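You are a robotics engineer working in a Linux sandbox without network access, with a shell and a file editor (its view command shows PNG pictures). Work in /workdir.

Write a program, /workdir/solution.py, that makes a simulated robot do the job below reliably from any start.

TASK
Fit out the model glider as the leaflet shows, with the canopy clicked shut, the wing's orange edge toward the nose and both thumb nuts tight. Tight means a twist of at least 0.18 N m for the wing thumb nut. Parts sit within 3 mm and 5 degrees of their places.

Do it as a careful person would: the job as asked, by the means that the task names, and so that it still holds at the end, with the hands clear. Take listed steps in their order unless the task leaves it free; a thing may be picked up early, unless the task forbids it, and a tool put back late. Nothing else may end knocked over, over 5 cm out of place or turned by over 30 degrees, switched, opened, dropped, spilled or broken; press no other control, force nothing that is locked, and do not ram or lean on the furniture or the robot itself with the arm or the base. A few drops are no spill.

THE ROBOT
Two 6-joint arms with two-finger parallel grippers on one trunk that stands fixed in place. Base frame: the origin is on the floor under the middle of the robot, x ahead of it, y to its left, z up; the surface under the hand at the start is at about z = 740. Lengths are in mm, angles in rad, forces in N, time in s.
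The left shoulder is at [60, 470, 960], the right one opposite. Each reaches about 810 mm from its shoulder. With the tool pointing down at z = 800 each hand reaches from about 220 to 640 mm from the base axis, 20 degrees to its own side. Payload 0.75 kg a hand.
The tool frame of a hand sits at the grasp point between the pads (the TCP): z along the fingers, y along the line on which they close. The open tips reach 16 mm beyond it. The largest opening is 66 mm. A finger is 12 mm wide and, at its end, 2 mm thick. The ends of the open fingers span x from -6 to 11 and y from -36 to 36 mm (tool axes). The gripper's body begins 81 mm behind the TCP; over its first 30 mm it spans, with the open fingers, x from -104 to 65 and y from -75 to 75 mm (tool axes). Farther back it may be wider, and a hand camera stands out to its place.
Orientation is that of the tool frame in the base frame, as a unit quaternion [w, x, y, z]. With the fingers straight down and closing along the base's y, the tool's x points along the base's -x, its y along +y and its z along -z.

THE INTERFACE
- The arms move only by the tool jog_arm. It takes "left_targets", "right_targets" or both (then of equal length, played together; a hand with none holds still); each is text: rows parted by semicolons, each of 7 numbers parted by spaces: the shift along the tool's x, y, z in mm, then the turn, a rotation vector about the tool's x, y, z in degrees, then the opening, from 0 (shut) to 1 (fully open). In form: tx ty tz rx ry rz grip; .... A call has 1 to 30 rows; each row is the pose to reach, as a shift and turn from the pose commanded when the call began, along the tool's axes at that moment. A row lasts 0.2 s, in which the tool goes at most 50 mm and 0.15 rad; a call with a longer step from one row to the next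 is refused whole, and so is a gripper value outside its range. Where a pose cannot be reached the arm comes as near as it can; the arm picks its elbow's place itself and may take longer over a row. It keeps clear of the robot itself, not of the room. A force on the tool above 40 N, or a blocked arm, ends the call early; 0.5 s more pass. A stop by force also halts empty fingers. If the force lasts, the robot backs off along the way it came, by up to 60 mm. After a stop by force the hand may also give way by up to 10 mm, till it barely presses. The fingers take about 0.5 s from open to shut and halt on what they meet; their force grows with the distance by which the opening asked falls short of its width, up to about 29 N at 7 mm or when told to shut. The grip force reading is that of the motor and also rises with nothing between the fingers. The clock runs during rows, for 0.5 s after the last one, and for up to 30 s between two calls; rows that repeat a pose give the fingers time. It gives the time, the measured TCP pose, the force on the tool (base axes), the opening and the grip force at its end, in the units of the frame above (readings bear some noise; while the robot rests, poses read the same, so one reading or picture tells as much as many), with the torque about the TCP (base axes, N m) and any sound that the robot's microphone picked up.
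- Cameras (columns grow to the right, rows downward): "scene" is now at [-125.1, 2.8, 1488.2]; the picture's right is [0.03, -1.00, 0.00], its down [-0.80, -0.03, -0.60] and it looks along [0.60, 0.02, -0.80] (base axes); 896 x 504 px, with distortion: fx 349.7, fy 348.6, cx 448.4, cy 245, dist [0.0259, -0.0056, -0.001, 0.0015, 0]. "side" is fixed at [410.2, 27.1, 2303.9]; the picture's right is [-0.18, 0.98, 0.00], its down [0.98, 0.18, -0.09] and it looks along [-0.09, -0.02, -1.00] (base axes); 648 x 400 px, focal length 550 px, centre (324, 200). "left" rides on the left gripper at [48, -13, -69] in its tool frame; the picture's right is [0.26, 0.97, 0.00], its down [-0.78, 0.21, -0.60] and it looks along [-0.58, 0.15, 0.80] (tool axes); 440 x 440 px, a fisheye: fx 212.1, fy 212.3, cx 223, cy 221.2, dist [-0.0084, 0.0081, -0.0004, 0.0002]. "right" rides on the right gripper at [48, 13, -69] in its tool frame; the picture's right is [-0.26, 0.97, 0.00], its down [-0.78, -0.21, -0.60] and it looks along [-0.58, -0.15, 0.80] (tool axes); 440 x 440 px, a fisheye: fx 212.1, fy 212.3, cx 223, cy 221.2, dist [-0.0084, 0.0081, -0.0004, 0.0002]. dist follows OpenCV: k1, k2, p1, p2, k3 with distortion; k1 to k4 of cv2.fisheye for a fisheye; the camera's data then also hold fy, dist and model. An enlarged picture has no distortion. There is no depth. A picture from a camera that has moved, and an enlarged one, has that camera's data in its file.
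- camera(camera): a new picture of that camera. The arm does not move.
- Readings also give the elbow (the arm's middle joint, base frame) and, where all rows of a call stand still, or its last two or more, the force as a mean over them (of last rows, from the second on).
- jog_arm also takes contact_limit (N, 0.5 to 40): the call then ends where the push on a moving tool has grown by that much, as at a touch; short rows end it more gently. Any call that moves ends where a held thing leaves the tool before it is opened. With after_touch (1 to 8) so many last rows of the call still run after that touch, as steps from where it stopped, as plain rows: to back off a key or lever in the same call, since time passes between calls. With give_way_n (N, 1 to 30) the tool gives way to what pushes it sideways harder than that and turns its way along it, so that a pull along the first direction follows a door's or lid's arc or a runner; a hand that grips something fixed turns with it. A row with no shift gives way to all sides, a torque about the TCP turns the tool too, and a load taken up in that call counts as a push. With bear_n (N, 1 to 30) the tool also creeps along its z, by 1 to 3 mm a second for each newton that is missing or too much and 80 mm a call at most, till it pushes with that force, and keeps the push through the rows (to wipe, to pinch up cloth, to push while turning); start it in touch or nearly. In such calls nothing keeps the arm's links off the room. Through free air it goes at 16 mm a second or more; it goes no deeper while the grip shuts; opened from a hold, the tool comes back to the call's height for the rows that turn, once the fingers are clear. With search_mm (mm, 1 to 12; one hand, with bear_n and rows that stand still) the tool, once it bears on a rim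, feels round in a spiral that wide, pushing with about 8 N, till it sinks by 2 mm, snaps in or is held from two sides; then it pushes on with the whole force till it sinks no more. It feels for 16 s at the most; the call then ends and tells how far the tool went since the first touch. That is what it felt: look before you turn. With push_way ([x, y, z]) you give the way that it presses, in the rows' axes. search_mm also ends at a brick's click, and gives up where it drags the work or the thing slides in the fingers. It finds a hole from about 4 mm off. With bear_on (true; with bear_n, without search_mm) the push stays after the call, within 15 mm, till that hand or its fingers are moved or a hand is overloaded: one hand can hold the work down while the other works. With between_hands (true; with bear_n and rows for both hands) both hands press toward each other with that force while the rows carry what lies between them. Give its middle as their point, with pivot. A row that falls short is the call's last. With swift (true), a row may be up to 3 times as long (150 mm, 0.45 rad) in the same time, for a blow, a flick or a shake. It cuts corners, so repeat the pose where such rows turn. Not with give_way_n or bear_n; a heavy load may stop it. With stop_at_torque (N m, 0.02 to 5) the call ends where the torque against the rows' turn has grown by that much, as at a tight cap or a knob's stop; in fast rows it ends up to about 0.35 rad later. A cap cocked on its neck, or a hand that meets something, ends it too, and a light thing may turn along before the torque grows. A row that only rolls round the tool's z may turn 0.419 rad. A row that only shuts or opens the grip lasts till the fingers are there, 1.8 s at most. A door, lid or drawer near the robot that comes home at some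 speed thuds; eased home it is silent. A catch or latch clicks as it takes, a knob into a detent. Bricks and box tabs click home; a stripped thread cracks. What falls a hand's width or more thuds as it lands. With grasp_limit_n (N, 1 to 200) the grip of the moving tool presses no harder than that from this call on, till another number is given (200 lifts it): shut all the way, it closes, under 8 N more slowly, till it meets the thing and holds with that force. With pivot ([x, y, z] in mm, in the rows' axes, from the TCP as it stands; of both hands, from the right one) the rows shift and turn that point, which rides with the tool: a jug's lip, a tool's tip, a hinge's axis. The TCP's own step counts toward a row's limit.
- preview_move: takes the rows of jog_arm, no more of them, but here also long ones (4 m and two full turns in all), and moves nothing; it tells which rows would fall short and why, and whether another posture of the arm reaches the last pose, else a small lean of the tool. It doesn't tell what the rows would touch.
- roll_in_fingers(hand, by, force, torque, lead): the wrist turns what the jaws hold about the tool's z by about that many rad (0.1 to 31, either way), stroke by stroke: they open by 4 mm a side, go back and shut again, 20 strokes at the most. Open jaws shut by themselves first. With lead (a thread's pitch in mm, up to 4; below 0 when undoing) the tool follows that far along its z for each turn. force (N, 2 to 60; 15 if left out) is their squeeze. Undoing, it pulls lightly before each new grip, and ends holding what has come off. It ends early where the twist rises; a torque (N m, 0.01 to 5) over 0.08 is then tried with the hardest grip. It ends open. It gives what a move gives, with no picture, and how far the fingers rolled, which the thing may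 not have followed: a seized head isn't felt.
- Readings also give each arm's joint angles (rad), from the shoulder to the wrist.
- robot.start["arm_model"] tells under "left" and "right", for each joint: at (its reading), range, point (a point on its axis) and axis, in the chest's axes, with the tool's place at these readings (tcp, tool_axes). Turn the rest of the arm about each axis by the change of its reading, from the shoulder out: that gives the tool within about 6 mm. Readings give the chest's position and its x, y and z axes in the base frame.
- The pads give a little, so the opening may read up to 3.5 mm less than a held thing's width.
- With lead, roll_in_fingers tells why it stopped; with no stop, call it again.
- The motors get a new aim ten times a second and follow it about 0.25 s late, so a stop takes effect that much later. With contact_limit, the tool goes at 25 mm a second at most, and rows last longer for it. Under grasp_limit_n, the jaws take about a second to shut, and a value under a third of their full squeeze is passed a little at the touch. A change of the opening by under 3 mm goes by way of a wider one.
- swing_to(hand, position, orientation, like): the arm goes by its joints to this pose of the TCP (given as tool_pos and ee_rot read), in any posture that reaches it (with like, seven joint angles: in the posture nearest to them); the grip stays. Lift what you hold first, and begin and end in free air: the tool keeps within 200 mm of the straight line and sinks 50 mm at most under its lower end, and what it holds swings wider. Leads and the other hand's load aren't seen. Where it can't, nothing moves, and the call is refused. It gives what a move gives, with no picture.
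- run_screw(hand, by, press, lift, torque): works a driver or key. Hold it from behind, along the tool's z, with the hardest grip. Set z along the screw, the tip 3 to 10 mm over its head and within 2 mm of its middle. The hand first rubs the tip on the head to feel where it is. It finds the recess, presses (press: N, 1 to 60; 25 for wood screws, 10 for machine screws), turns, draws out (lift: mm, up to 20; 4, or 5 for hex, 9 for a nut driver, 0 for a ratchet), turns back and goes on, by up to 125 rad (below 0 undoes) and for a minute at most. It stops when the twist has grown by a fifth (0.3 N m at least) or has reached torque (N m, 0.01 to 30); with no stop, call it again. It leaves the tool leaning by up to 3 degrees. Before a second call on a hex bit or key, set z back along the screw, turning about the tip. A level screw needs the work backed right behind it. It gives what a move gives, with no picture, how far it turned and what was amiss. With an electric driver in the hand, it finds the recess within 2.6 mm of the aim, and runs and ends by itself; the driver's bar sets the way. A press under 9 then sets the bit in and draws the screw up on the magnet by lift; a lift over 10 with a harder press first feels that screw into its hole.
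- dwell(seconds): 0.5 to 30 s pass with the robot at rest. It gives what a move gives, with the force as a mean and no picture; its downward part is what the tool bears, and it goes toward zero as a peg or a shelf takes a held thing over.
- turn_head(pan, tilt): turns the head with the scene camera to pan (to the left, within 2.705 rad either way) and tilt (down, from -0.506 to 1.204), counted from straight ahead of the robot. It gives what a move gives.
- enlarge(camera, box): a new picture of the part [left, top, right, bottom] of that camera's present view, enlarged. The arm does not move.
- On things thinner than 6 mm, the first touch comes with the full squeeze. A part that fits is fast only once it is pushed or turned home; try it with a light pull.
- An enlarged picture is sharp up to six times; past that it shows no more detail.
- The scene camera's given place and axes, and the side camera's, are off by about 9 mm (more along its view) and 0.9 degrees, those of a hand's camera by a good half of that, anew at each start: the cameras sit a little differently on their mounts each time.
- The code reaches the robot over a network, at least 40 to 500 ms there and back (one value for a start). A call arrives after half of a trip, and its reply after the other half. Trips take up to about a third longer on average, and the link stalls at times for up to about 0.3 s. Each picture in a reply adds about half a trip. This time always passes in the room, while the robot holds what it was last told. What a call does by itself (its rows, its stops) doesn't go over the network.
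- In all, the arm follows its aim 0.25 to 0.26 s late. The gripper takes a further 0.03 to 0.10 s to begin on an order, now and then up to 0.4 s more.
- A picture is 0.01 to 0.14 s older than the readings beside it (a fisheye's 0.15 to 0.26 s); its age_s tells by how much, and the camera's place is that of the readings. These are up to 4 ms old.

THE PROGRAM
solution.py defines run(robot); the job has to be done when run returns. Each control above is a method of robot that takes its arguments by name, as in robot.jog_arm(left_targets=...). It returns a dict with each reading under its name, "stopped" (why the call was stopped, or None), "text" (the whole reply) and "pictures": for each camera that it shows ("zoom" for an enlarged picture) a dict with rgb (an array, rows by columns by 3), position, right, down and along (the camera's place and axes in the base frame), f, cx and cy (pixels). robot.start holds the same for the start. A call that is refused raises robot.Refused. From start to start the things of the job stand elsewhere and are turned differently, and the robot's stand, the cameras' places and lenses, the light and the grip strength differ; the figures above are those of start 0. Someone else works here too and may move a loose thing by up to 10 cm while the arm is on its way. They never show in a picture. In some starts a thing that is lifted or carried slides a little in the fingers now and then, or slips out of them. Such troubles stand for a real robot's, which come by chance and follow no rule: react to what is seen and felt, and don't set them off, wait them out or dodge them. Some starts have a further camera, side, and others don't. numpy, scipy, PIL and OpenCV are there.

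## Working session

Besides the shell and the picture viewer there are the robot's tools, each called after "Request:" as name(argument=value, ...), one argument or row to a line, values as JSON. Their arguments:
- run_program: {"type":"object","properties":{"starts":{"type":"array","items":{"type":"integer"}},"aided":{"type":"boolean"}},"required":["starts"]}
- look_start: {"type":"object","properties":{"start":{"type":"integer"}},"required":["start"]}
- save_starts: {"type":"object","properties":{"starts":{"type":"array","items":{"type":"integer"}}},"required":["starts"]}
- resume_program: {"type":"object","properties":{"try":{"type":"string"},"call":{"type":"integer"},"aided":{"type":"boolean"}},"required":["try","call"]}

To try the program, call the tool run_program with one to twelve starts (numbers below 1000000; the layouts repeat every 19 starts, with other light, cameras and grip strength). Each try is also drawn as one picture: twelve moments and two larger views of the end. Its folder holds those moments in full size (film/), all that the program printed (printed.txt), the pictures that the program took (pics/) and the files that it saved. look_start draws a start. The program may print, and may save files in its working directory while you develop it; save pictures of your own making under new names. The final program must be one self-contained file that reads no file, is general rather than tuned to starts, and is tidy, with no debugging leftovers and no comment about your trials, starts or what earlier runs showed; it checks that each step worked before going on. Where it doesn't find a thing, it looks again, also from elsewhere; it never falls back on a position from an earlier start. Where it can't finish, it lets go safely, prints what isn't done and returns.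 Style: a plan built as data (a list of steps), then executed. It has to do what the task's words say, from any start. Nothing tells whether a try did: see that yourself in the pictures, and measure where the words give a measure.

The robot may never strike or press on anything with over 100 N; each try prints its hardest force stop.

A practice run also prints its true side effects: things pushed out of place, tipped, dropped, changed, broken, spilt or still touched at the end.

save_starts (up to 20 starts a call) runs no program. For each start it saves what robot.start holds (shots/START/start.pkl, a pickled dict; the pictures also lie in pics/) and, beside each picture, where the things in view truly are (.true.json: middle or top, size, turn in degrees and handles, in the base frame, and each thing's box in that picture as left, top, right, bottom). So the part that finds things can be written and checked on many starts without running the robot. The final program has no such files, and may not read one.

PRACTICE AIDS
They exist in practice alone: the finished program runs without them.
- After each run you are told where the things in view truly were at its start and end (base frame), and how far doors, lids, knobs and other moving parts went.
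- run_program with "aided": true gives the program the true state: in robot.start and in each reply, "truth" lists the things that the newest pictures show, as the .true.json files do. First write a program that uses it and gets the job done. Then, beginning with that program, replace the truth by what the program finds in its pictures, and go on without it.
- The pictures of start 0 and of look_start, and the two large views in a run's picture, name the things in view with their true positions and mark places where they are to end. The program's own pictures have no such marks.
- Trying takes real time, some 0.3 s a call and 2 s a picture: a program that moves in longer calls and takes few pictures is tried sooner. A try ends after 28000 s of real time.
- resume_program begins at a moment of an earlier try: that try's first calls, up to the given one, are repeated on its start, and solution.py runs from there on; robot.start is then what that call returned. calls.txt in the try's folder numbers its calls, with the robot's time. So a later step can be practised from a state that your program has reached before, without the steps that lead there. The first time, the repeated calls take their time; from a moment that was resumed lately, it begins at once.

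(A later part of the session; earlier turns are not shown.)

View /workdir/runs/014_start55/film.png

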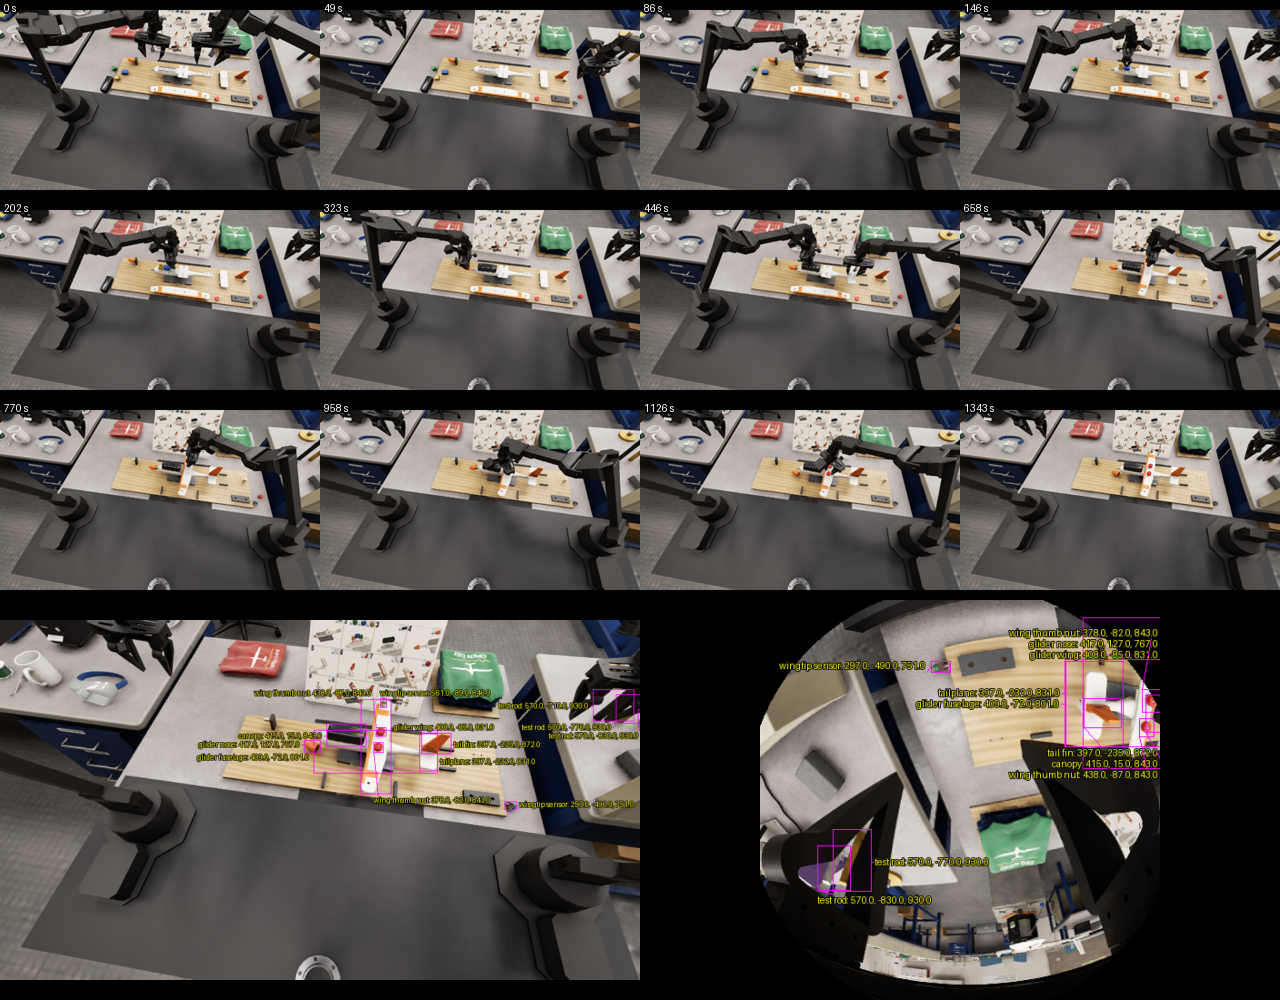

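```bash
cd /workdir; wc -l src/*.py dev/*.py; ls runs | tail -20; nproc
```

```text
   220 src/a_geometry.py
   115 src/b_models.py
   324 src/c_vision.py
   307 src/d_arm.py
   188 src/e_parts.py
   179 src/f_world.py
   156 src/h_routes.py
   294 src/i_finding.py
   390 src/j_skills.py
    93 src/k_nuts.py
   119 src/l_plan.py
    53 dev/ba.py
    36 dev/base.py
     4 dev/build.py
    11 dev/draw.py
    34 dev/e1.py
    34 dev/e2.py
    28 dev/e3.py
    57 dev/e4.py
    88 dev/e5.py
    21 dev/e6.py
    73 dev/e7.py
    17 dev/e8.py
    60 dev/e9.py
    56 dev/fing.py
     1 dev/full.py
    39 dev/geo.py
    62 dev/harness.py
    47 dev/kin0.py
    14 dev/ld.py
     8 dev/lib.py
     4 dev/mix.py
    64 dev/mock.py
    13 dev/mont.py
    56 dev/par0.py
     4 dev/part.py
     9 dev/plot.py
    24 dev/replay.py
    17 dev/t1.py
    15 dev/t2.py
    13 dev/vis0.py
   100 dev/wrap.py
    44 dev/wrap_old.py
  3491 total
013_start14
013_start19
013_start3
013_start4
013_start6
013_start7
013_start8
013_start9
014_start38
014_start40
014_start42
014_start43
014_start44
014_start47
014_start48
014_start49
014_start51
014_start52
014_start53
014_start55
2
```

```bash
cd /workdir; cat src/a_geometry.py src/b_models.py
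```

```text
"""Fits out the model glider as the leaflet shows.

The kit, its parts and the grippers are described as convex solids. Fitting their edges to the
pictures tells where the parts lie, how they sit in the fingers and where the hands truly are.
Lengths are in mm. The kit frame has its origin in the middle of the board's top, x away from the
robot, y toward the glider's nose and z up.
"""
import itertools
import re
from collections import defaultdict, namedtuple

import cv2
import numpy as np
from scipy.linalg import block_diag
from scipy.spatial import ConvexHull, KDTree
from scipy.spatial.transform import Rotation

X, Y, Z = np.eye(3)
DEG = np.pi / 180


# ---------------------------------------------------------------- rigid motions

def skew(v):
    return np.array([[0, -v[2], v[1]], [v[2], 0, -v[0]], [-v[1], v[0], 0.0]])


def rotation(vector):
    return cv2.Rodrigues(np.asarray(vector, float))[0]


def rotvec(R):
    return Rotation.from_matrix(R[:3, :3]).as_rotvec()


def pose(R=None, p=(0, 0, 0)):
    T = np.eye(4)
    if R is not None:
        T[:3, :3] = R[:3, :3]
    T[:3, 3] = p
    return T


def shift(*p):
    return pose(None, np.ravel(p))


def turn(axis, angle):
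    return pose(rotation(np.asarray(axis, float) * angle))


def inverse(T):
    return pose(T[:3, :3].T, -T[:3, :3].T @ T[:3, 3])


def apply(T, points):
    return np.asarray(points, float) @ T[:3, :3].T + T[:3, 3]


def nudge(T, twist):
    """T shifted by twist[:3] and turned about its own origin by twist[3:], in the outer axes."""
    return pose(rotation(twist[3:]) @ T[:3, :3], T[:3, 3] + twist[:3])


def twist_between(A, B):
    """The twist that nudges A onto B."""
    return np.r_[B[:3, 3] - A[:3, 3], rotvec(B[:3, :3] @ A[:3, :3].T)]


def raised(T, by):
    return shift(0, 0, by) @ T


def unit(v):
    return v / np.maximum(np.linalg.norm(v, axis=-1, keepdims=True), 1e-12)


def angle_between(a, b):
    return float(np.arccos(np.clip(unit(a) @ unit(b), -1, 1)))


def swing_onto(a, b):
    """The least rotation that takes direction a to direction b."""
    axis = np.cross(a, b)
    if np.linalg.norm(axis) < 1e-9:
        axis = np.cross(a, np.eye(3)[np.argmin(np.abs(a))])
    return rotation(unit(axis) * angle_between(a, b))


def wrap(angle, period=2 * np.pi):
    return (angle + period / 2) % period - period / 2


# ---------------------------------------------------------------- solids

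def rounded(corners, radius, steps=3):
    """Outline of a convex polygon (anticlockwise) with its corners rounded."""
    corners = np.asarray(corners, float)
    radii = np.broadcast_to(radius, len(corners))
    outline = []
    for before, here, after, r in zip(np.roll(corners, 1, 0), corners, np.roll(corners, -1, 0), radii):
        a, b = unit(here - before), unit(after - here)
        start = np.arctan2(-a[0], a[1])
        bend = wrap(np.arctan2(-b[0], b[1]) - start)
        centre = here + unit(b - a) * r / np.cos(bend / 2)
        angles = start + bend * np.linspace(0, 1, steps + 1 if r else 1)
        outline += list(centre + r * np.c_[np.cos(angles), np.sin(angles)])
    return np.array(outline)


def inset(outline, by):
    a = unit(outline - np.roll(outline, 1, 0))
    b = np.roll(a, -1, 0)
    inward = np.c_[-(a + b)[:, 1], (a + b)[:, 0]] / (1 + (a * b).sum(1, keepdims=True))
    return outline + by * inward


def slab(outline, z0, z1, below=0.0, above=0.0):
    """Corners of a prism whose lower and upper edges are rounded."""
    def levels(z, r, inward):
        angles = np.array([0, 0.5, 1] if r else [0]) * np.pi / 2
        return [(z + inward * r * (1 - np.sin(t)), r * (1 - np.cos(t))) for t in angles]
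    outline = np.asarray(outline, float)
    return np.vstack([np.c_[inset(outline, by), np.full(len(outline), z)]
                      for z, by in levels(z0, below, 1) + levels(z1, above, -1)])


def rectangle(x0, x1, y0, y1):
    return np.array([(x0, y0), (x1, y0), (x1, y1), (x0, y1)], float)


def box(x0, x1, y0, y1, z0, z1, radius=0.0):
    if not radius:
        return slab(rectangle(x0, x1, y0, y1), z0, z1)
    return slab(rounded(rectangle(x0, x1, y0, y1), radius * 1.01, 2), z0, z1, radius, radius)


def lathe(profile, at=(0, 0, 0), axis=Z, sides=20):
    """Corners of a convex body of revolution, from (height, radius) pairs."""
    angles = np.arange(sides) * 2 * np.pi / sides
    points = np.vstack([np.c_[r * np.cos(angles), r * np.sin(angles), np.full(sides, h)] for h, r in profile])
    return points @ swing_onto(Z, axis).T + at


def disc(at, radius):
    return lathe([(-0.3, radius), (0.05, radius)], at, sides=16)


class Solid:
    """A convex solid of one material."""

    def __init__(self, material, corners):
        self.material = material
        self.corners = np.asarray(corners, float)
        self.hull = ConvexHull(self.corners)
        self.planes = self.hull.equations[np.unique(self.hull.equations.round(4) + 0.0, axis=0, return_index=True)[1]]
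        self.middle = (self.corners.min(0) + self.corners.max(0)) / 2
        self.radius = np.linalg.norm(self.corners - self.middle, axis=1).max()

    def top(self, T, x, y):
        """The solid's height over points of the level plane when it is at a pose; very low beside it."""
        planes = self.planes @ inverse(T)
        rise = np.where(np.abs(planes[:, 2]) < 1e-4, 1e-4, planes[:, 2])
        level = -(x[..., None] * planes[:, 0] + y[..., None] * planes[:, 1] + planes[:, 3]) / rise
        top, bottom = level[..., rise > 0].min(-1), level[..., rise < 0].max(-1)
        return np.where(top >= bottom, top, -1e3)

    def edges(self):
        """Yields both ends of each edge and the normals of the faces beside it."""
        normals = self.hull.equations[:, :3]
        for face, (ends, others) in enumerate(zip(self.hull.simplices, self.hull.neighbors)):
            for k, other in enumerate(others):
                if face < other and normals[face] @ normals[other] < 0.99999:
                    yield ends[k - 1], ends[k - 2], normals[face], normals[other]


class Shape:
    """A rigid set of solids, with its edges cut into short pieces. In truth they are rounded by the fillet."""

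    def __init__(self, *solids, fillet=0.0):
        self.fillet = fillet
        self.solids = [Solid(material, corners) for material, corners in solids]
        self.corners = np.vstack([s.corners for s in self.solids])
        self.middles = np.array([s.middle for s in self.solids])
        self.radii = np.array([s.radius for s in self.solids])
        pieces, normals, first = [], [], 0
        for number, solid in enumerate(self.solids):
            for i, j, one, other in solid.edges():
                count = int(np.linalg.norm(solid.corners[i] - solid.corners[j]) / 15) + 1
                for k in range(count):
                    pieces.append((number, first + i, first + j, k / count, (k + 1) / count))
                    normals.append((one, other))
            first += len(solid.corners)
        pieces = np.array(pieces)
        self.edge_solid = pieces[:, 0].astype(int)
        self.edge_ends = pieces[:, 1:3].astype(int)
        self.edge_span = pieces[:, 3:]
        self.edge_normals = np.array(normals)
        self.edge_sharp = (self.edge_normals[:, 0] * self.edge_normals[:, 1]).sum(1) < np.cos(55 * DEG)

    def along_edges(self, pieces, fraction):
        a, b = self.corners[self.edge_ends[pieces].T]
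        low, high = self.edge_span[pieces].T
        return a + (b - a) * (low + (high - low) * fraction)[:, None]

    def depth_inside(self, points, margin):
        """How deep the deepest of the points lies in the shape grown by margin."""
        deepest = 0.0
        near = np.linalg.norm(points[:, None] - self.middles, axis=2) < self.radii + margin
        for k in np.flatnonzero(near.any(0)):
            planes = self.solids[k].planes
            deepest = max(deepest, margin - (points[near[:, k]] @ planes[:, :3].T + planes[:, 3]).max(1).min())
        return deepest


class Body:
    """A shape at a pose. Bodies that are only masks hide others and are not fitted themselves."""

    def __init__(self, shape, T, mask=False):
        self.shape, self.T, self.mask = shape, T, mask
# ---------------------------------------------------------------- the kit and the hands

COLOURS = dict(wood=(200, 160, 100), table=(150, 143, 136), white=(220, 215, 205), grey=(70, 70, 70),
               mat=(48, 47, 46), black=(35, 33, 32), hole=(25, 22, 20), finger=(22, 20, 18), orange=(205, 90, 30),
               red=(170, 35, 30), blue=(55, 85, 160), green=(50, 120, 65), gold=(200, 165, 75), steel=(128, 124, 116))
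FISHEYE_FIELD = 1.06
TABLE_HEIGHT = 740
BOARD_HALF = np.array([135, 430])
BOARD_THICKNESS = 12

TABLE = Shape(("table", box(-222, 500, -535, 740, -40, -BOARD_THICKNESS - 0.02)),
              ("mat", box(-195, 163, -200, 177, -20, -BOARD_THICKNESS - 0.01)))
BOARD = Shape(
    ("wood", box(-135, 135, -429.5, 429.5, -BOARD_THICKNESS, 0, 1.5)),
    *[("black", box(-128, -72, y - 5, y + 5, 0, 10, 1)) for y in (-110, 110)],
    *[("black", box(x - 5, x + 5, -295, -245, 0, 10, 1)) for x in (0, 80)],
    ("grey", box(-110, -70, -410, -310, 0, 10)),
    *[("hole", disc((-90, y, 10), 5.1)) for y in (-390, -330)],
    ("black", box(75, 105, 310, 322, 0, 50, 1.5)),
    ("steel", lathe([(322, 5.5), (344, 5.5)], (90, 0, 34), Y, 12)))

# The platform that the robot stands on, in the base frame.
PLATFORM = Shape(("grey", box(-400, 174, -600, 600, TABLE_HEIGHT, 835)))

DECK = 75
AXIS = 57.7


def below_deck(corners):
    return np.minimum(corners, (np.inf, np.inf, DECK - 0.3))


FUSELAGE = Shape(
    ("grey", box(-45, 45, -70, 110, 0, 14, 1.5)),
    ("black", box(-6, 6, -5, 50, 14, 40, 1)),
    ("white", below_deck(lathe([(-30, 23.8), (153.5, 23.8), (172, 16.1)], (0, 0, AXIS), Y, 32))),
    ("white", below_deck(np.vstack([lathe([(-30, 23)], (0, 0, AXIS), Y), lathe([(-84, 10)], (0, 0, 63), Y)]))),
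    ("white", np.vstack([lathe([(-84, 10)], (0, 0, 63), Y), lathe([(-180, 8)], (0, 0, 64), Y)])),
    ("steel", lathe([(172, 6), (195, 6), (196, 5)], (0, 0, AXIS), Y)),
    ("white", box(-21.5, 21.5, 30, 152, DECK - 8, DECK - 0.2)),
    *[("white", box(x, x + 3, 41, 148, DECK - 0.2, 82.8)) for x in (-16.5, 13.5)],
    *[("white", box(-13.5, 13.5, y, y + 3, DECK - 0.2, 82.8)) for y in (41, 73, 117, 145)],
    ("white", box(-46, 46, -34, 24, 69, DECK, 1.5)),
    *[("steel", lathe([(DECK, 3), (98, 3), (99, 2)], (x, -5, 0), sides=12)) for x in (-30, 30)],
    ("white", box(-14, 14, -178, -128, 68, DECK, 1.5)),
    *[("steel", lathe([(DECK, 2.5), (94, 2.5), (95, 1.5)], (0, y, 0), sides=12)) for y in (-165, -141)])

WING = Shape(
    ("white", slab(rounded([(-60, -28.2), (60, -28.2), (180, -12.3), (180, 28), (-180, 28), (-180, -12.3)],
                           [0, 0, 11.6, 18.8, 18.8, 11.6]), 0, 9, 2.9, 2.9)),
    ("orange", box(-157.5, 157.5, 19, 28.3, -0.3, 9.3, 2)),
    *[("orange", box(x, x + 24, -15, 21, 8, 9.2)) for x in (-132, 108)],
    *[("hole", disc((x, 0, 9), 3.3)) for x in (-30, 30)],
    *[("hole", disc((x, 8, 9), 4.2)) for x in (-152, 152)])
TAILPLANE = Shape(
    ("white", slab(rounded(rectangle(-65, 65, -23, 23), 11.6), 0, 8, 2.4, 2.4)),
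    *[("hole", disc((0, y, z), 2.6)) for y in (-12, 12) for z in (0.25, 8)])
FIN = Shape(
    ("orange", box(-6.4, 6.4, -23, 23, 0, 13.5)),
    ("orange", slab(rounded([(-23, 12.5), (23, 12.5), (-6, 75), (-30, 75)], [0, 0, 3.6, 3.6]),
                    -3.2, 3.2, 1.5, 1.5)[:, [2, 0, 1]]))
NOSE = Shape(
    ("orange", lathe([(0, 16.1), (16.4, 16.1), (26, 15.3), (36, 12.9), (45, 8.6), (51.4, 2.8)], sides=24)),
    ("hole", disc((0, 0, 0.25), 6.3)))
CANOPY = Shape(("black", slab(rounded(rectangle(-20, 20, -57, 57), 8.5), 0, 32, 0, 7)))
NUT = Shape(
    ("red", lathe([(5, 12.9), (15, 12.9)], sides=24)),
    ("red", lathe([(0, 7), (5, 7)], sides=12)),
    *[("hole", disc((0, 0, z), 3.2)) for z in (0.25, 15)])
SENSOR = Shape(
    ("steel", lathe([(0, 3), (1, 4), (8, 4)], sides=12)),
    ("steel", lathe([(8, 9.8), (20, 9.8)], sides=6)),
    ("steel", lathe([(20, 8), (29, 8), (30, 7)], sides=16)),
    ("green", lathe([(22, 8.15), (27.5, 8.15)], sides=16)),
    ("brass", lathe([(30, 3), (36, 3)], sides=12)))


def block(material, length):
    return Shape((material, box(-13, 13, -length / 2, length / 2, 0, 24)), fillet=1.1)


# A hand's pose is that of the point midway between its fingertips, with the tool's axes.
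TIP = shift(3.6, 0, 15)


def frustum(near, far):
    """Corners between two cross-sections of a finger, each as (x0, x1, y0, y1, z) in the tool frame."""
    return np.array([(x, y, s[4]) for s in (near, far) for x in s[:2] for y in s[2:4]]) - TIP[:3, 3]


FINGER = frustum((-1.3, 8.6, 0, 1.6, 16), (-20.4, 18.5, 5.2, 24, -35))
KNUCKLE = frustum((-20.5, 18.6, 5.1, 24.1, -34), (-30, 32, 6, 29, -48)), frustum((-30, 32, 6, 29, -48), (-27, 27, 7, 29, -81))


def finger_pair(gap, *solids):
    return Shape(*[("finger", (corners + (0, gap / 2, 0)) * (1, side, 1)) for corners in solids for side in (-1, 1)])


def skin(corners, spacing):
    """Points on the surface of a solid with eight corners that are ordered like those of a frustum."""
    c = np.reshape(corners, (2, 2, 2, 3))
    counts = [int(np.linalg.norm(np.diff(c, axis=k), axis=-1).max() / spacing) + 2 for k in range(3)]
    grid = np.stack(np.meshgrid(*[np.linspace(0, 1, n) for n in counts], indexing="ij"), -1).reshape(-1, 3)
    a, b, d = (np.c_[1 - t, t] for t in grid[((grid == 0) | (grid == 1)).any(1)].T)
    return np.einsum("ni,nj,nk,ijkc->nc", a, b, d, c)


FINGER_SKIN = skin(frustum((-1.3, 8.6, 0, 1.6, 16), (-8.8, 12.5, 2, 10.4, -4)), 5)
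SHANK_SKIN = np.vstack([skin(frustum((-8.8, 12.5, 2, 10.4, -4), (-20.4, 18.5, 5.2, 24, -35)), 10),
                        skin(KNUCKLE[1], 14)])
BODY_SKIN = np.vstack([skin(frustum((-30, 30, -75, 75, -79), (-38, 38, -75, 75, -115)), 20),
                       skin(frustum((44, 67, -24, 24, -66), (44, 69, -24, 24, -92)), 20),
                       skin(frustum((-108, -68, -23, 23, -96), (-122, -40, -23, 23, -145)), 20),
                       skin(frustum((-45, 35, -35, 35, -130), (-45, 45, -40, 40, -235)), 30)])
BACKDROP = Shape(("table", box(-900, 900, -900, 900, 150, 160)))
```

```bash
cd /workdir; cat src/c_vision.py
```

```text
# ---------------------------------------------------------------- pictures

CHANNELS = np.array([[0.33, 0.34, 0.33], [0.9, -0.9, 0.0], [0.0, 0.9, -0.9]], np.float32)


class View:
    """A picture with its lens and the camera's pose in the kit frame."""

    def __init__(self, picture, T=None):
        self.rgb = picture["rgb"]
        self.given = pose(Rotation.from_matrix(np.c_[picture["right"], picture["down"], picture["along"]]).as_matrix(),
                          picture["position"])
        self.T = self.given if T is None else T
        self.focal = np.array([picture["f"], picture.get("fy", picture["f"])], float)
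        self.centre = np.array([picture["cx"], picture["cy"]], float) - 0.5
        self.model = picture.get("model")
        self.dist = np.array(picture.get("dist", [0] * 5), float)
        self.size = np.array(self.rgb.shape[1::-1])
        self.signal = cv2.GaussianBlur(self.rgb.astype(np.float32) @ CHANNELS.T, (0, 0), 0.6)
        self.masks = []

    def pixels(self, points):
        """Pixels of points that are given in the camera's frame."""
        k = self.dist
        if self.model == "fisheye":
            r = np.maximum(np.hypot(points[:, 0], points[:, 1]), 1e-9)
            t = np.arctan2(r, points[:, 2])
            flat = points[:, :2] * (t * np.polyval([k[3], k[2], k[1], k[0], 1], np.minimum(t * t, 2)) / r)[:, None]
        else:
            x, y = np.clip(points[:, :2] / np.maximum(points[:, 2:], 1e-3), -2, 2).T
            r2 = x * x + y * y
            radial = 1 + r2 * (k[0] + r2 * (k[1] + r2 * k[4]))
            flat = np.c_[x * radial + 2 * k[2] * x * y + k[3] * (r2 + 2 * x * x),
                         y * radial + 2 * k[3] * x * y + k[2] * (r2 + 2 * y * y)]
        return flat * self.focal + self.centre

    def project(self, points):
        return self.pixels(apply(inverse(self.T), np.atleast_2d(points)))

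    def scale(self, points):
        """Pixels per mm at points of the kit frame."""
        points = apply(inverse(self.T), np.atleast_2d(points))
        distance = np.linalg.norm(points, axis=1)
        return self.focal[0] / distance * (1 if self.model == "fisheye" else (distance / np.maximum(points[:, 2], 1)) ** 1.5)

    def rays(self, pixels):
        """Unit directions through pixels, in the kit frame."""
        pixels = np.atleast_2d(pixels).astype(float)
        flat = (pixels - self.centre) / self.focal
        for _ in range(4):
            if self.model == "fisheye":
                t = np.maximum(np.linalg.norm(flat, axis=1, keepdims=True), 1e-9)
                ahead = np.c_[flat * np.sin(t) / t, np.cos(t)]
            else:
                ahead = unit(np.c_[flat, np.ones(len(flat))])
            flat = flat + (pixels - self.pixels(ahead)) / self.focal
        return ahead @ self.T[:3, :3].T

    def at_height(self, pixels, z):
        """Where the rays through pixels meet a level plane."""
        rays = self.rays(pixels)
        return self.T[:3, 3] + rays * ((z - self.T[2, 3]) / np.minimum(rays[:, 2], -1e-3))[:, None]

    def shows(self, pixels, margin=3):
        inside = ((pixels > margin) & (pixels < self.size - 1 - margin)).all(1)
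        if self.model == "fisheye":
            inside &= np.linalg.norm((pixels - self.centre) / self.focal, axis=1) < FISHEYE_FIELD
        return inside

    def faces(self, points, margin=3):
        """Which points of the kit frame lie within the picture."""
        return self.shows(self.project(points), margin) & ((np.atleast_2d(points) - self.T[:3, 3]) @ self.T[:3, 2] > 10)

    def read(self, image, pixels):
        pixels = np.asarray(pixels, np.float32)
        grid = pixels if pixels.ndim == 3 else pixels[None]
        values = cv2.remap(image, grid[..., 0], grid[..., 1], cv2.INTER_LINEAR, borderMode=cv2.BORDER_REPLICATE)
        return values if pixels.ndim == 3 else values[0]


Hits = namedtuple("Hits", "depth body solid colour normal")


def cast(eye, rays, bodies):
    """What each ray from the eye meets first. A body number of -1 stands for nothing."""
    count = len(rays)
    hits = Hits(np.full(count, 1e5), np.full(count, -1), np.full(count, -1), np.full((count, 3), np.nan), np.zeros((count, 3)))
    for number, body in enumerate(bodies):
        origin, ways = apply(inverse(body.T), eye), rays @ body.T[:3, :3]
        toward = body.shape.middles - origin
        ahead = ways @ toward.T
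        near = ((toward ** 2).sum(1) - ahead ** 2 < body.shape.radii ** 2) & (ahead > -body.shape.radii)
        for k in np.flatnonzero(near.any(0)):
            solid, which = body.shape.solids[k], np.flatnonzero(near[:, k])
            slope = ways[which] @ solid.planes[:, :3].T + 1e-12
            reach = -(solid.planes[:, :3] @ origin + solid.planes[:, 3]) / slope
            entries = np.where(slope < 0, reach, -np.inf)
            face = entries.argmax(1)
            enter = entries[np.arange(len(which)), face]
            met = (enter > 0) & (enter < np.where(slope > 0, reach, np.inf).min(1)) & (enter < hits.depth[which])
            which = which[met]
            hits.depth[which], hits.body[which], hits.solid[which] = enter[met], number, k
            hits.colour[which] = COLOURS.get(solid.material, np.nan)
            hits.normal[which] = solid.planes[face[met], :3] @ body.T[:3, :3].T
    return hits


def likeness(steps, contrasts):
    """How well steps in a picture agree with the contrast expected at their point. Shadows change brightness, not tint."""
    steps = unit(steps)
    agreement = np.einsum("nkc,nc->nk", steps, unit(contrasts))
    tint = np.einsum("nkc,nc->nk", steps[..., 1:], unit(contrasts[:, 1:]))
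    return np.select([np.linalg.norm(contrasts[:, 1:], axis=1)[:, None] > 38, np.linalg.norm(contrasts, axis=1)[:, None] > 45],
                     [np.clip(0.2 + 0.4 * np.maximum(agreement, 0) + 2.5 * tint, 0, 1), np.clip(0.5 + agreement, 0, 1)], 0.8)


class Edges:
    """Points on the edges of one body that a view should show, and the edges found near them."""

    def __init__(self, view, body, bodies, most=400, spacing=3.0):
        self.view, self.body = view, body
        shape = body.shape
        everything = np.arange(len(shape.edge_solid))
        to_camera = inverse(view.T) @ body.T
        eye = inverse(to_camera)[:3, 3]
        starts, ends = shape.along_edges(everything, 0.0), shape.along_edges(everything, 1.0)
        facing = np.einsum("nij,nj->ni", shape.edge_normals, eye - starts) > 0
        pieces = np.flatnonzero((facing[:, 0] != facing[:, 1]) | (facing.all(1) & shape.edge_sharp))
        a, b = (view.pixels(apply(to_camera, p[pieces])) for p in (starts, ends))
        lengths = np.linalg.norm(b - a, axis=1) * (view.shows(a) | view.shows(b) | view.shows((a + b) / 2))
        total = np.r_[0, np.cumsum(lengths)]
        marks = np.arange(spacing / 2, total[-1], max(spacing, total[-1] / (2 * most)))
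        k = np.searchsorted(total, marks) - 1
        self.pieces, self.fraction = pieces[k], (marks - total[k]) / lengths[k]
        self.points = shape.along_edges(self.pieces, self.fraction)
        tangent = unit(ends - starts)[self.pieces]
        self.uv = view.pixels(apply(to_camera, self.points))
        self.tangent = unit(view.pixels(apply(to_camera, self.points + 0.1 * tangent)) - self.uv)
        self.across = self.tangent[:, ::-1] * (1, -1)
        self.range = np.linalg.norm(self.points - eye, axis=1)
        self.contrast = np.zeros((len(marks), 3))
        self.keep(view.shows(self.uv))
        if len(self.uv):
            self.keep_visible(bodies)
        self.keep(np.linspace(0, len(self.uv) - 1, min(most, len(self.uv))).astype(int))
        # On a rounded edge the outline runs where the line of sight grazes it; a crease is blurred.
        normals, outline = shape.edge_normals[self.pieces], ~facing[self.pieces].all(1)
        middle = normals.sum(1) / (1 + (normals[:, 0] * normals[:, 1]).sum(1, keepdims=True) + 1e-6)
        grazing = np.cross(unit(ends - starts)[self.pieces], self.points - eye)
        outward = np.where(outline[:, None], grazing * (grazing * middle).sum(1, keepdims=True), middle)
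        self.points = self.points + shape.fillet * (unit(outward) - middle)
        self.uv = view.pixels(apply(to_camera, self.points))
        self.noise = np.hypot(0.8, np.where(outline, 0.35, 0.35 + 0.3 * shape.fillet) * view.scale(apply(body.T, self.points)))

    def keep(self, which):
        for name in ("pieces", "fraction", "points", "uv", "tangent", "across", "range", "contrast"):
            setattr(self, name, getattr(self, name)[which])

    def keep_visible(self, bodies):
        """Keeps the points that nothing hides and that have unlike surfaces on their two sides."""
        view, count = self.view, len(self.uv)
        sides = np.vstack([self.uv + 0.8 * self.across, self.uv - 0.8 * self.across, self.uv])
        hits = cast(view.T[:3, 3], view.rays(sides), bodies)
        depth, body, solid, colour, normal = (h.reshape(3, count, *h.shape[1:]) for h in hits)
        own = (body[:2] == bodies.index(self.body)) & (solid[:2] == self.body.shape.edge_solid[self.pieces])
        masked = np.array([b.mask for b in bodies] + [False])[body].any(0)
        lit = np.nan_to_num(colour[:2]) * (0.8 + 0.2 * normal[:2, :, 2:])
        self.contrast = np.where(np.isnan(colour[:2]).any(0), 0, lit[0] - lit[1]) @ CHANNELS.T
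        # Steel mirrors its surroundings, so there is no telling how bright it is.
        self.contrast[(colour[:2] == COLOURS["steel"]).all(2).any(0), 0] = 0
        unlike = (~(colour[0] == colour[1]).all(1) & ((solid[0] != solid[1]) | (body[0] != body[1]))
                  | ((normal[0] * normal[1]).sum(1) < 0.7) | (np.abs(depth[0] - depth[1]) > 4))
        dark = (colour[:2].max(2) < 60).all(0)
        self.keep(own.any(0) & ~masked & ~dark & unlike & (depth[2] > self.range - 0.7))

    def search(self, reach):
        """Finds up to four steps in the picture across each point, within reach pixels."""
        offsets = np.arange(-reach - 1.0, reach + 1.1, 0.5)
        line = self.uv[:, None] + self.across[:, None] * offsets[:, None]
        profile = sum(self.view.read(self.view.signal, line + s * self.tangent[:, None]) for s in (-1.3, 0, 1.3)) / 3
        slope = profile[:, 2:] - profile[:, :-2]
        size = np.linalg.norm(slope, axis=2)
        expected = np.linalg.norm(self.contrast, axis=1, keepdims=True)
        merit = likeness(slope, self.contrast)
        left, mid, right = size[:, :-2], size[:, 1:-1], size[:, 2:]
        peaks = np.where((mid >= left) & (mid > right) & (mid > 2.5), mid, 0)
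        place = offsets[2:-2] + 0.25 * np.clip((right - left) / np.maximum(2 * mid - left - right, 1e-6), -1, 1)
        strength = merit[:, 1:-1] * peaks ** 2 / (peaks ** 2 + np.maximum(6, 0.08 * expected) ** 2)
        peaks = peaks * merit[:, 1:-1]
        strength *= (peaks / (peaks.max(1, keepdims=True) + 1e-6)) ** 0.25
        best = np.argsort(-strength, axis=1)[:, :4]
        return np.take_along_axis(place, best, 1), np.take_along_axis(strength, best, 1)

    def slopes(self, unknowns):
        """How the points move across their edges, in pixels, with the twist of each unknown."""
        points = apply(self.body.T, self.points)
        moves = np.stack([((self.view.project(points + 0.05 * axis) - self.uv) * self.across).sum(1) for axis in (X, Y, Z)], 1) / 0.05
        return np.hstack([((self.body in u.things) - (self.view in u.things))
                          * np.c_[moves, np.cross(points - u.things[0].T[:3, 3], moves)] for u in unknowns])

    def matches(self):
        """For each point, how well it lies on an edge of the picture."""
        if not len(self.uv):
            return np.zeros(0)
        found, strength = self.search(3)
        return (strength / (1 + (found / (1.5 * self.noise[:, None])) ** 2) ** 2).max(1)

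    def support(self):
        """The share of the expected edges that the picture shows."""
        weights = np.where(np.linalg.norm(self.contrast, axis=1) > 45, 1, 0.5)
        return float(self.matches() @ weights / max(weights.sum(), 10))


class Gradients:
    """A blurred map of the edges in a view, over which the outline of a body can be slid."""

    def __init__(self, view, cell):
        self.view = view
        blurred = cv2.GaussianBlur(view.signal, (0, 0), 0.6 * cell)
        self.maps = [cv2.Sobel(blurred, cv2.CV_32F, *order) * (cell / 4) for order in ((1, 0), (0, 1))]
        self.offsets = cell * np.mgrid[-12:13, -12:13].reshape(2, -1).T

    def slide(self, edges):
        """How well the edges match at best, and the offset in pixels at which they do."""
        if len(edges.uv) < 10:
            return 0.0, np.zeros(2)
        slopes = np.stack([self.view.read(m, edges.uv[:, None] + self.offsets) for m in self.maps], 1)
        across, along = (np.einsum("na,nakc->nkc", np.float32(way), slopes) for way in (edges.across, edges.tangent))
        clear = np.linalg.norm(edges.contrast, axis=1) > 45
        agreement = np.einsum("nkc,nc->nk", unit(across), np.float32(unit(edges.contrast)))
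        strength, aside = (across ** 2).sum(2), (along ** 2).sum(2)
        merit = strength / (strength + 8 * aside + 12 ** 2) * np.where(clear[:, None], np.clip(0.4 + agreement, 0, 1), 1)
        scores = np.average(merit, 0, np.where(clear, 1, 0.5))
        return float(scores.max()), self.offsets[scores.argmax()]


Unknown = namedtuple("Unknown", "things prior information")


def spread(shift_mm, turn_deg, axes=np.eye(3)):
    """The information matrix of a pose that is known to about so many mm and degrees along given axes."""
    both = np.kron(np.eye(2), axes[:3, :3])
    return both @ np.diag(np.r_[np.broadcast_to(shift_mm, 3), np.broadcast_to(turn_deg, 3) * DEG] ** -2.0) @ both.T


def unknown(things, information):
    """Views or bodies that move as one, expected where the first of them is now."""
    return Unknown(things, things[0].T.copy(), information)


class Matching:
    """The task of laying edge points on the edges found near them, linear in the twists of the unknowns.

    Priors have long tails, so that a clear picture can overrule them.
    """
    OVERLAP = 4.0

    def __init__(self, edges, unknowns, reach):
        self.reach = reach
        self.found, self.strength = (np.vstack(a).astype(np.float32) for a in zip(*(e.search(reach) for e in edges)))
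        self.slopes = np.vstack([e.slopes(unknowns) for e in edges])
        self.noise = np.concatenate([e.noise for e in edges]).astype(np.float32)
        self.home = np.concatenate([twist_between(u.things[0].T, u.prior) for u in unknowns])
        self.information = block_diag(*[u.information for u in unknowns])

    def nearest(self, steps, tolerance, some=slice(None)):
        """For each step and point: the distance to the likeliest edge, its closeness, and its worth."""
        apart = self.found[some] - (steps @ self.slopes[some].T).astype(np.float32)[..., None]
        closeness = 1 / (1 + (apart / np.maximum(tolerance, self.noise[some])[:, None]) ** 2)
        worth = self.strength[some] * closeness
        best = worth.argmax(2)[..., None]
        return [np.take_along_axis(a, best, 2)[..., 0] for a in (apart, closeness, worth)]

    def surprise(self, steps):
        away = steps - self.home
        return (away @ self.information * away).reshape(len(steps), -1, 6).sum(2)

    def score(self, steps, tolerance, some=slice(None)):
        worth = self.nearest(steps, tolerance, some)[2].mean(1) * len(self.noise) / (2 * self.OVERLAP)
        return worth - 5 * np.log1p(self.surprise(steps) / 4).sum(1)

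    def starts(self, count):
        """The best of many random steps that keep the points within reach."""
        random = np.random.default_rng(0)
        within = self.slopes.T @ self.slopes / len(self.slopes) / (0.6 * self.reach) ** 2
        steps = np.vstack([random.standard_normal((400, len(within))) @ np.linalg.cholesky(np.linalg.inv(self.information / wide + within)).T
                           for wide in (1, 3, 9)])
        some = slice(None, None, len(self.noise) // 200 + 1)
        return steps[np.argsort(-self.score(steps, self.reach / 5, some))[:count]]

    def solve(self, tries):
        """The best twists of the unknowns, and the information that the edges give about them."""
        steps = np.zeros((1, len(self.home)))
        if tries:
            steps = np.vstack([steps, self.starts(tries)])
        for tolerance in np.geomspace(max(self.reach / 4, 1.5), self.reach / 12, 7).astype(np.float32):
            apart, closeness, worth = self.nearest(steps, tolerance)
            weighted = self.slopes.T * (worth * closeness / np.maximum(tolerance, self.noise) ** 2 / self.OVERLAP)[:, None]
            seen = weighted @ self.slopes
            prior = self.information * np.repeat(np.minimum(1, 10 / (4 + self.surprise(steps))), 6, 1)[..., None]
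            steps = steps + np.linalg.solve(seen + prior, weighted @ apart[..., None] + prior @ (self.home - steps)[..., None])[..., 0]
        best = self.score(steps, tolerance).argmax()
        return steps[best], seen[best]


def fit(sights, unknowns, reaches, tries=16):
    """Moves the unknowns till the bodies' edges lie on those in the pictures.

    A sight is a view, the bodies whose edges count in it, and all bodies that may hide them.
    Returns the information that the pictures gave about the unknowns.
    """
    seen = np.zeros((6 * len(unknowns),) * 2)
    for reach in reaches:
        edges = [Edges(view, body, bodies) for view, counted, bodies in sights for body in counted]
        edges = [e for e in edges if len(e.uv)]
        if not edges:
            break
        step, seen = Matching(edges, unknowns, reach).solve(tries if reach > 4 else 0)
        for u, twist in zip(unknowns, step.reshape(-1, 6)):
            pivot = shift(u.things[0].T[:3, 3])
            motion = nudge(pivot, twist) @ inverse(pivot)
            for thing in u.things:
                thing.T = motion @ thing.T
    return seen
```

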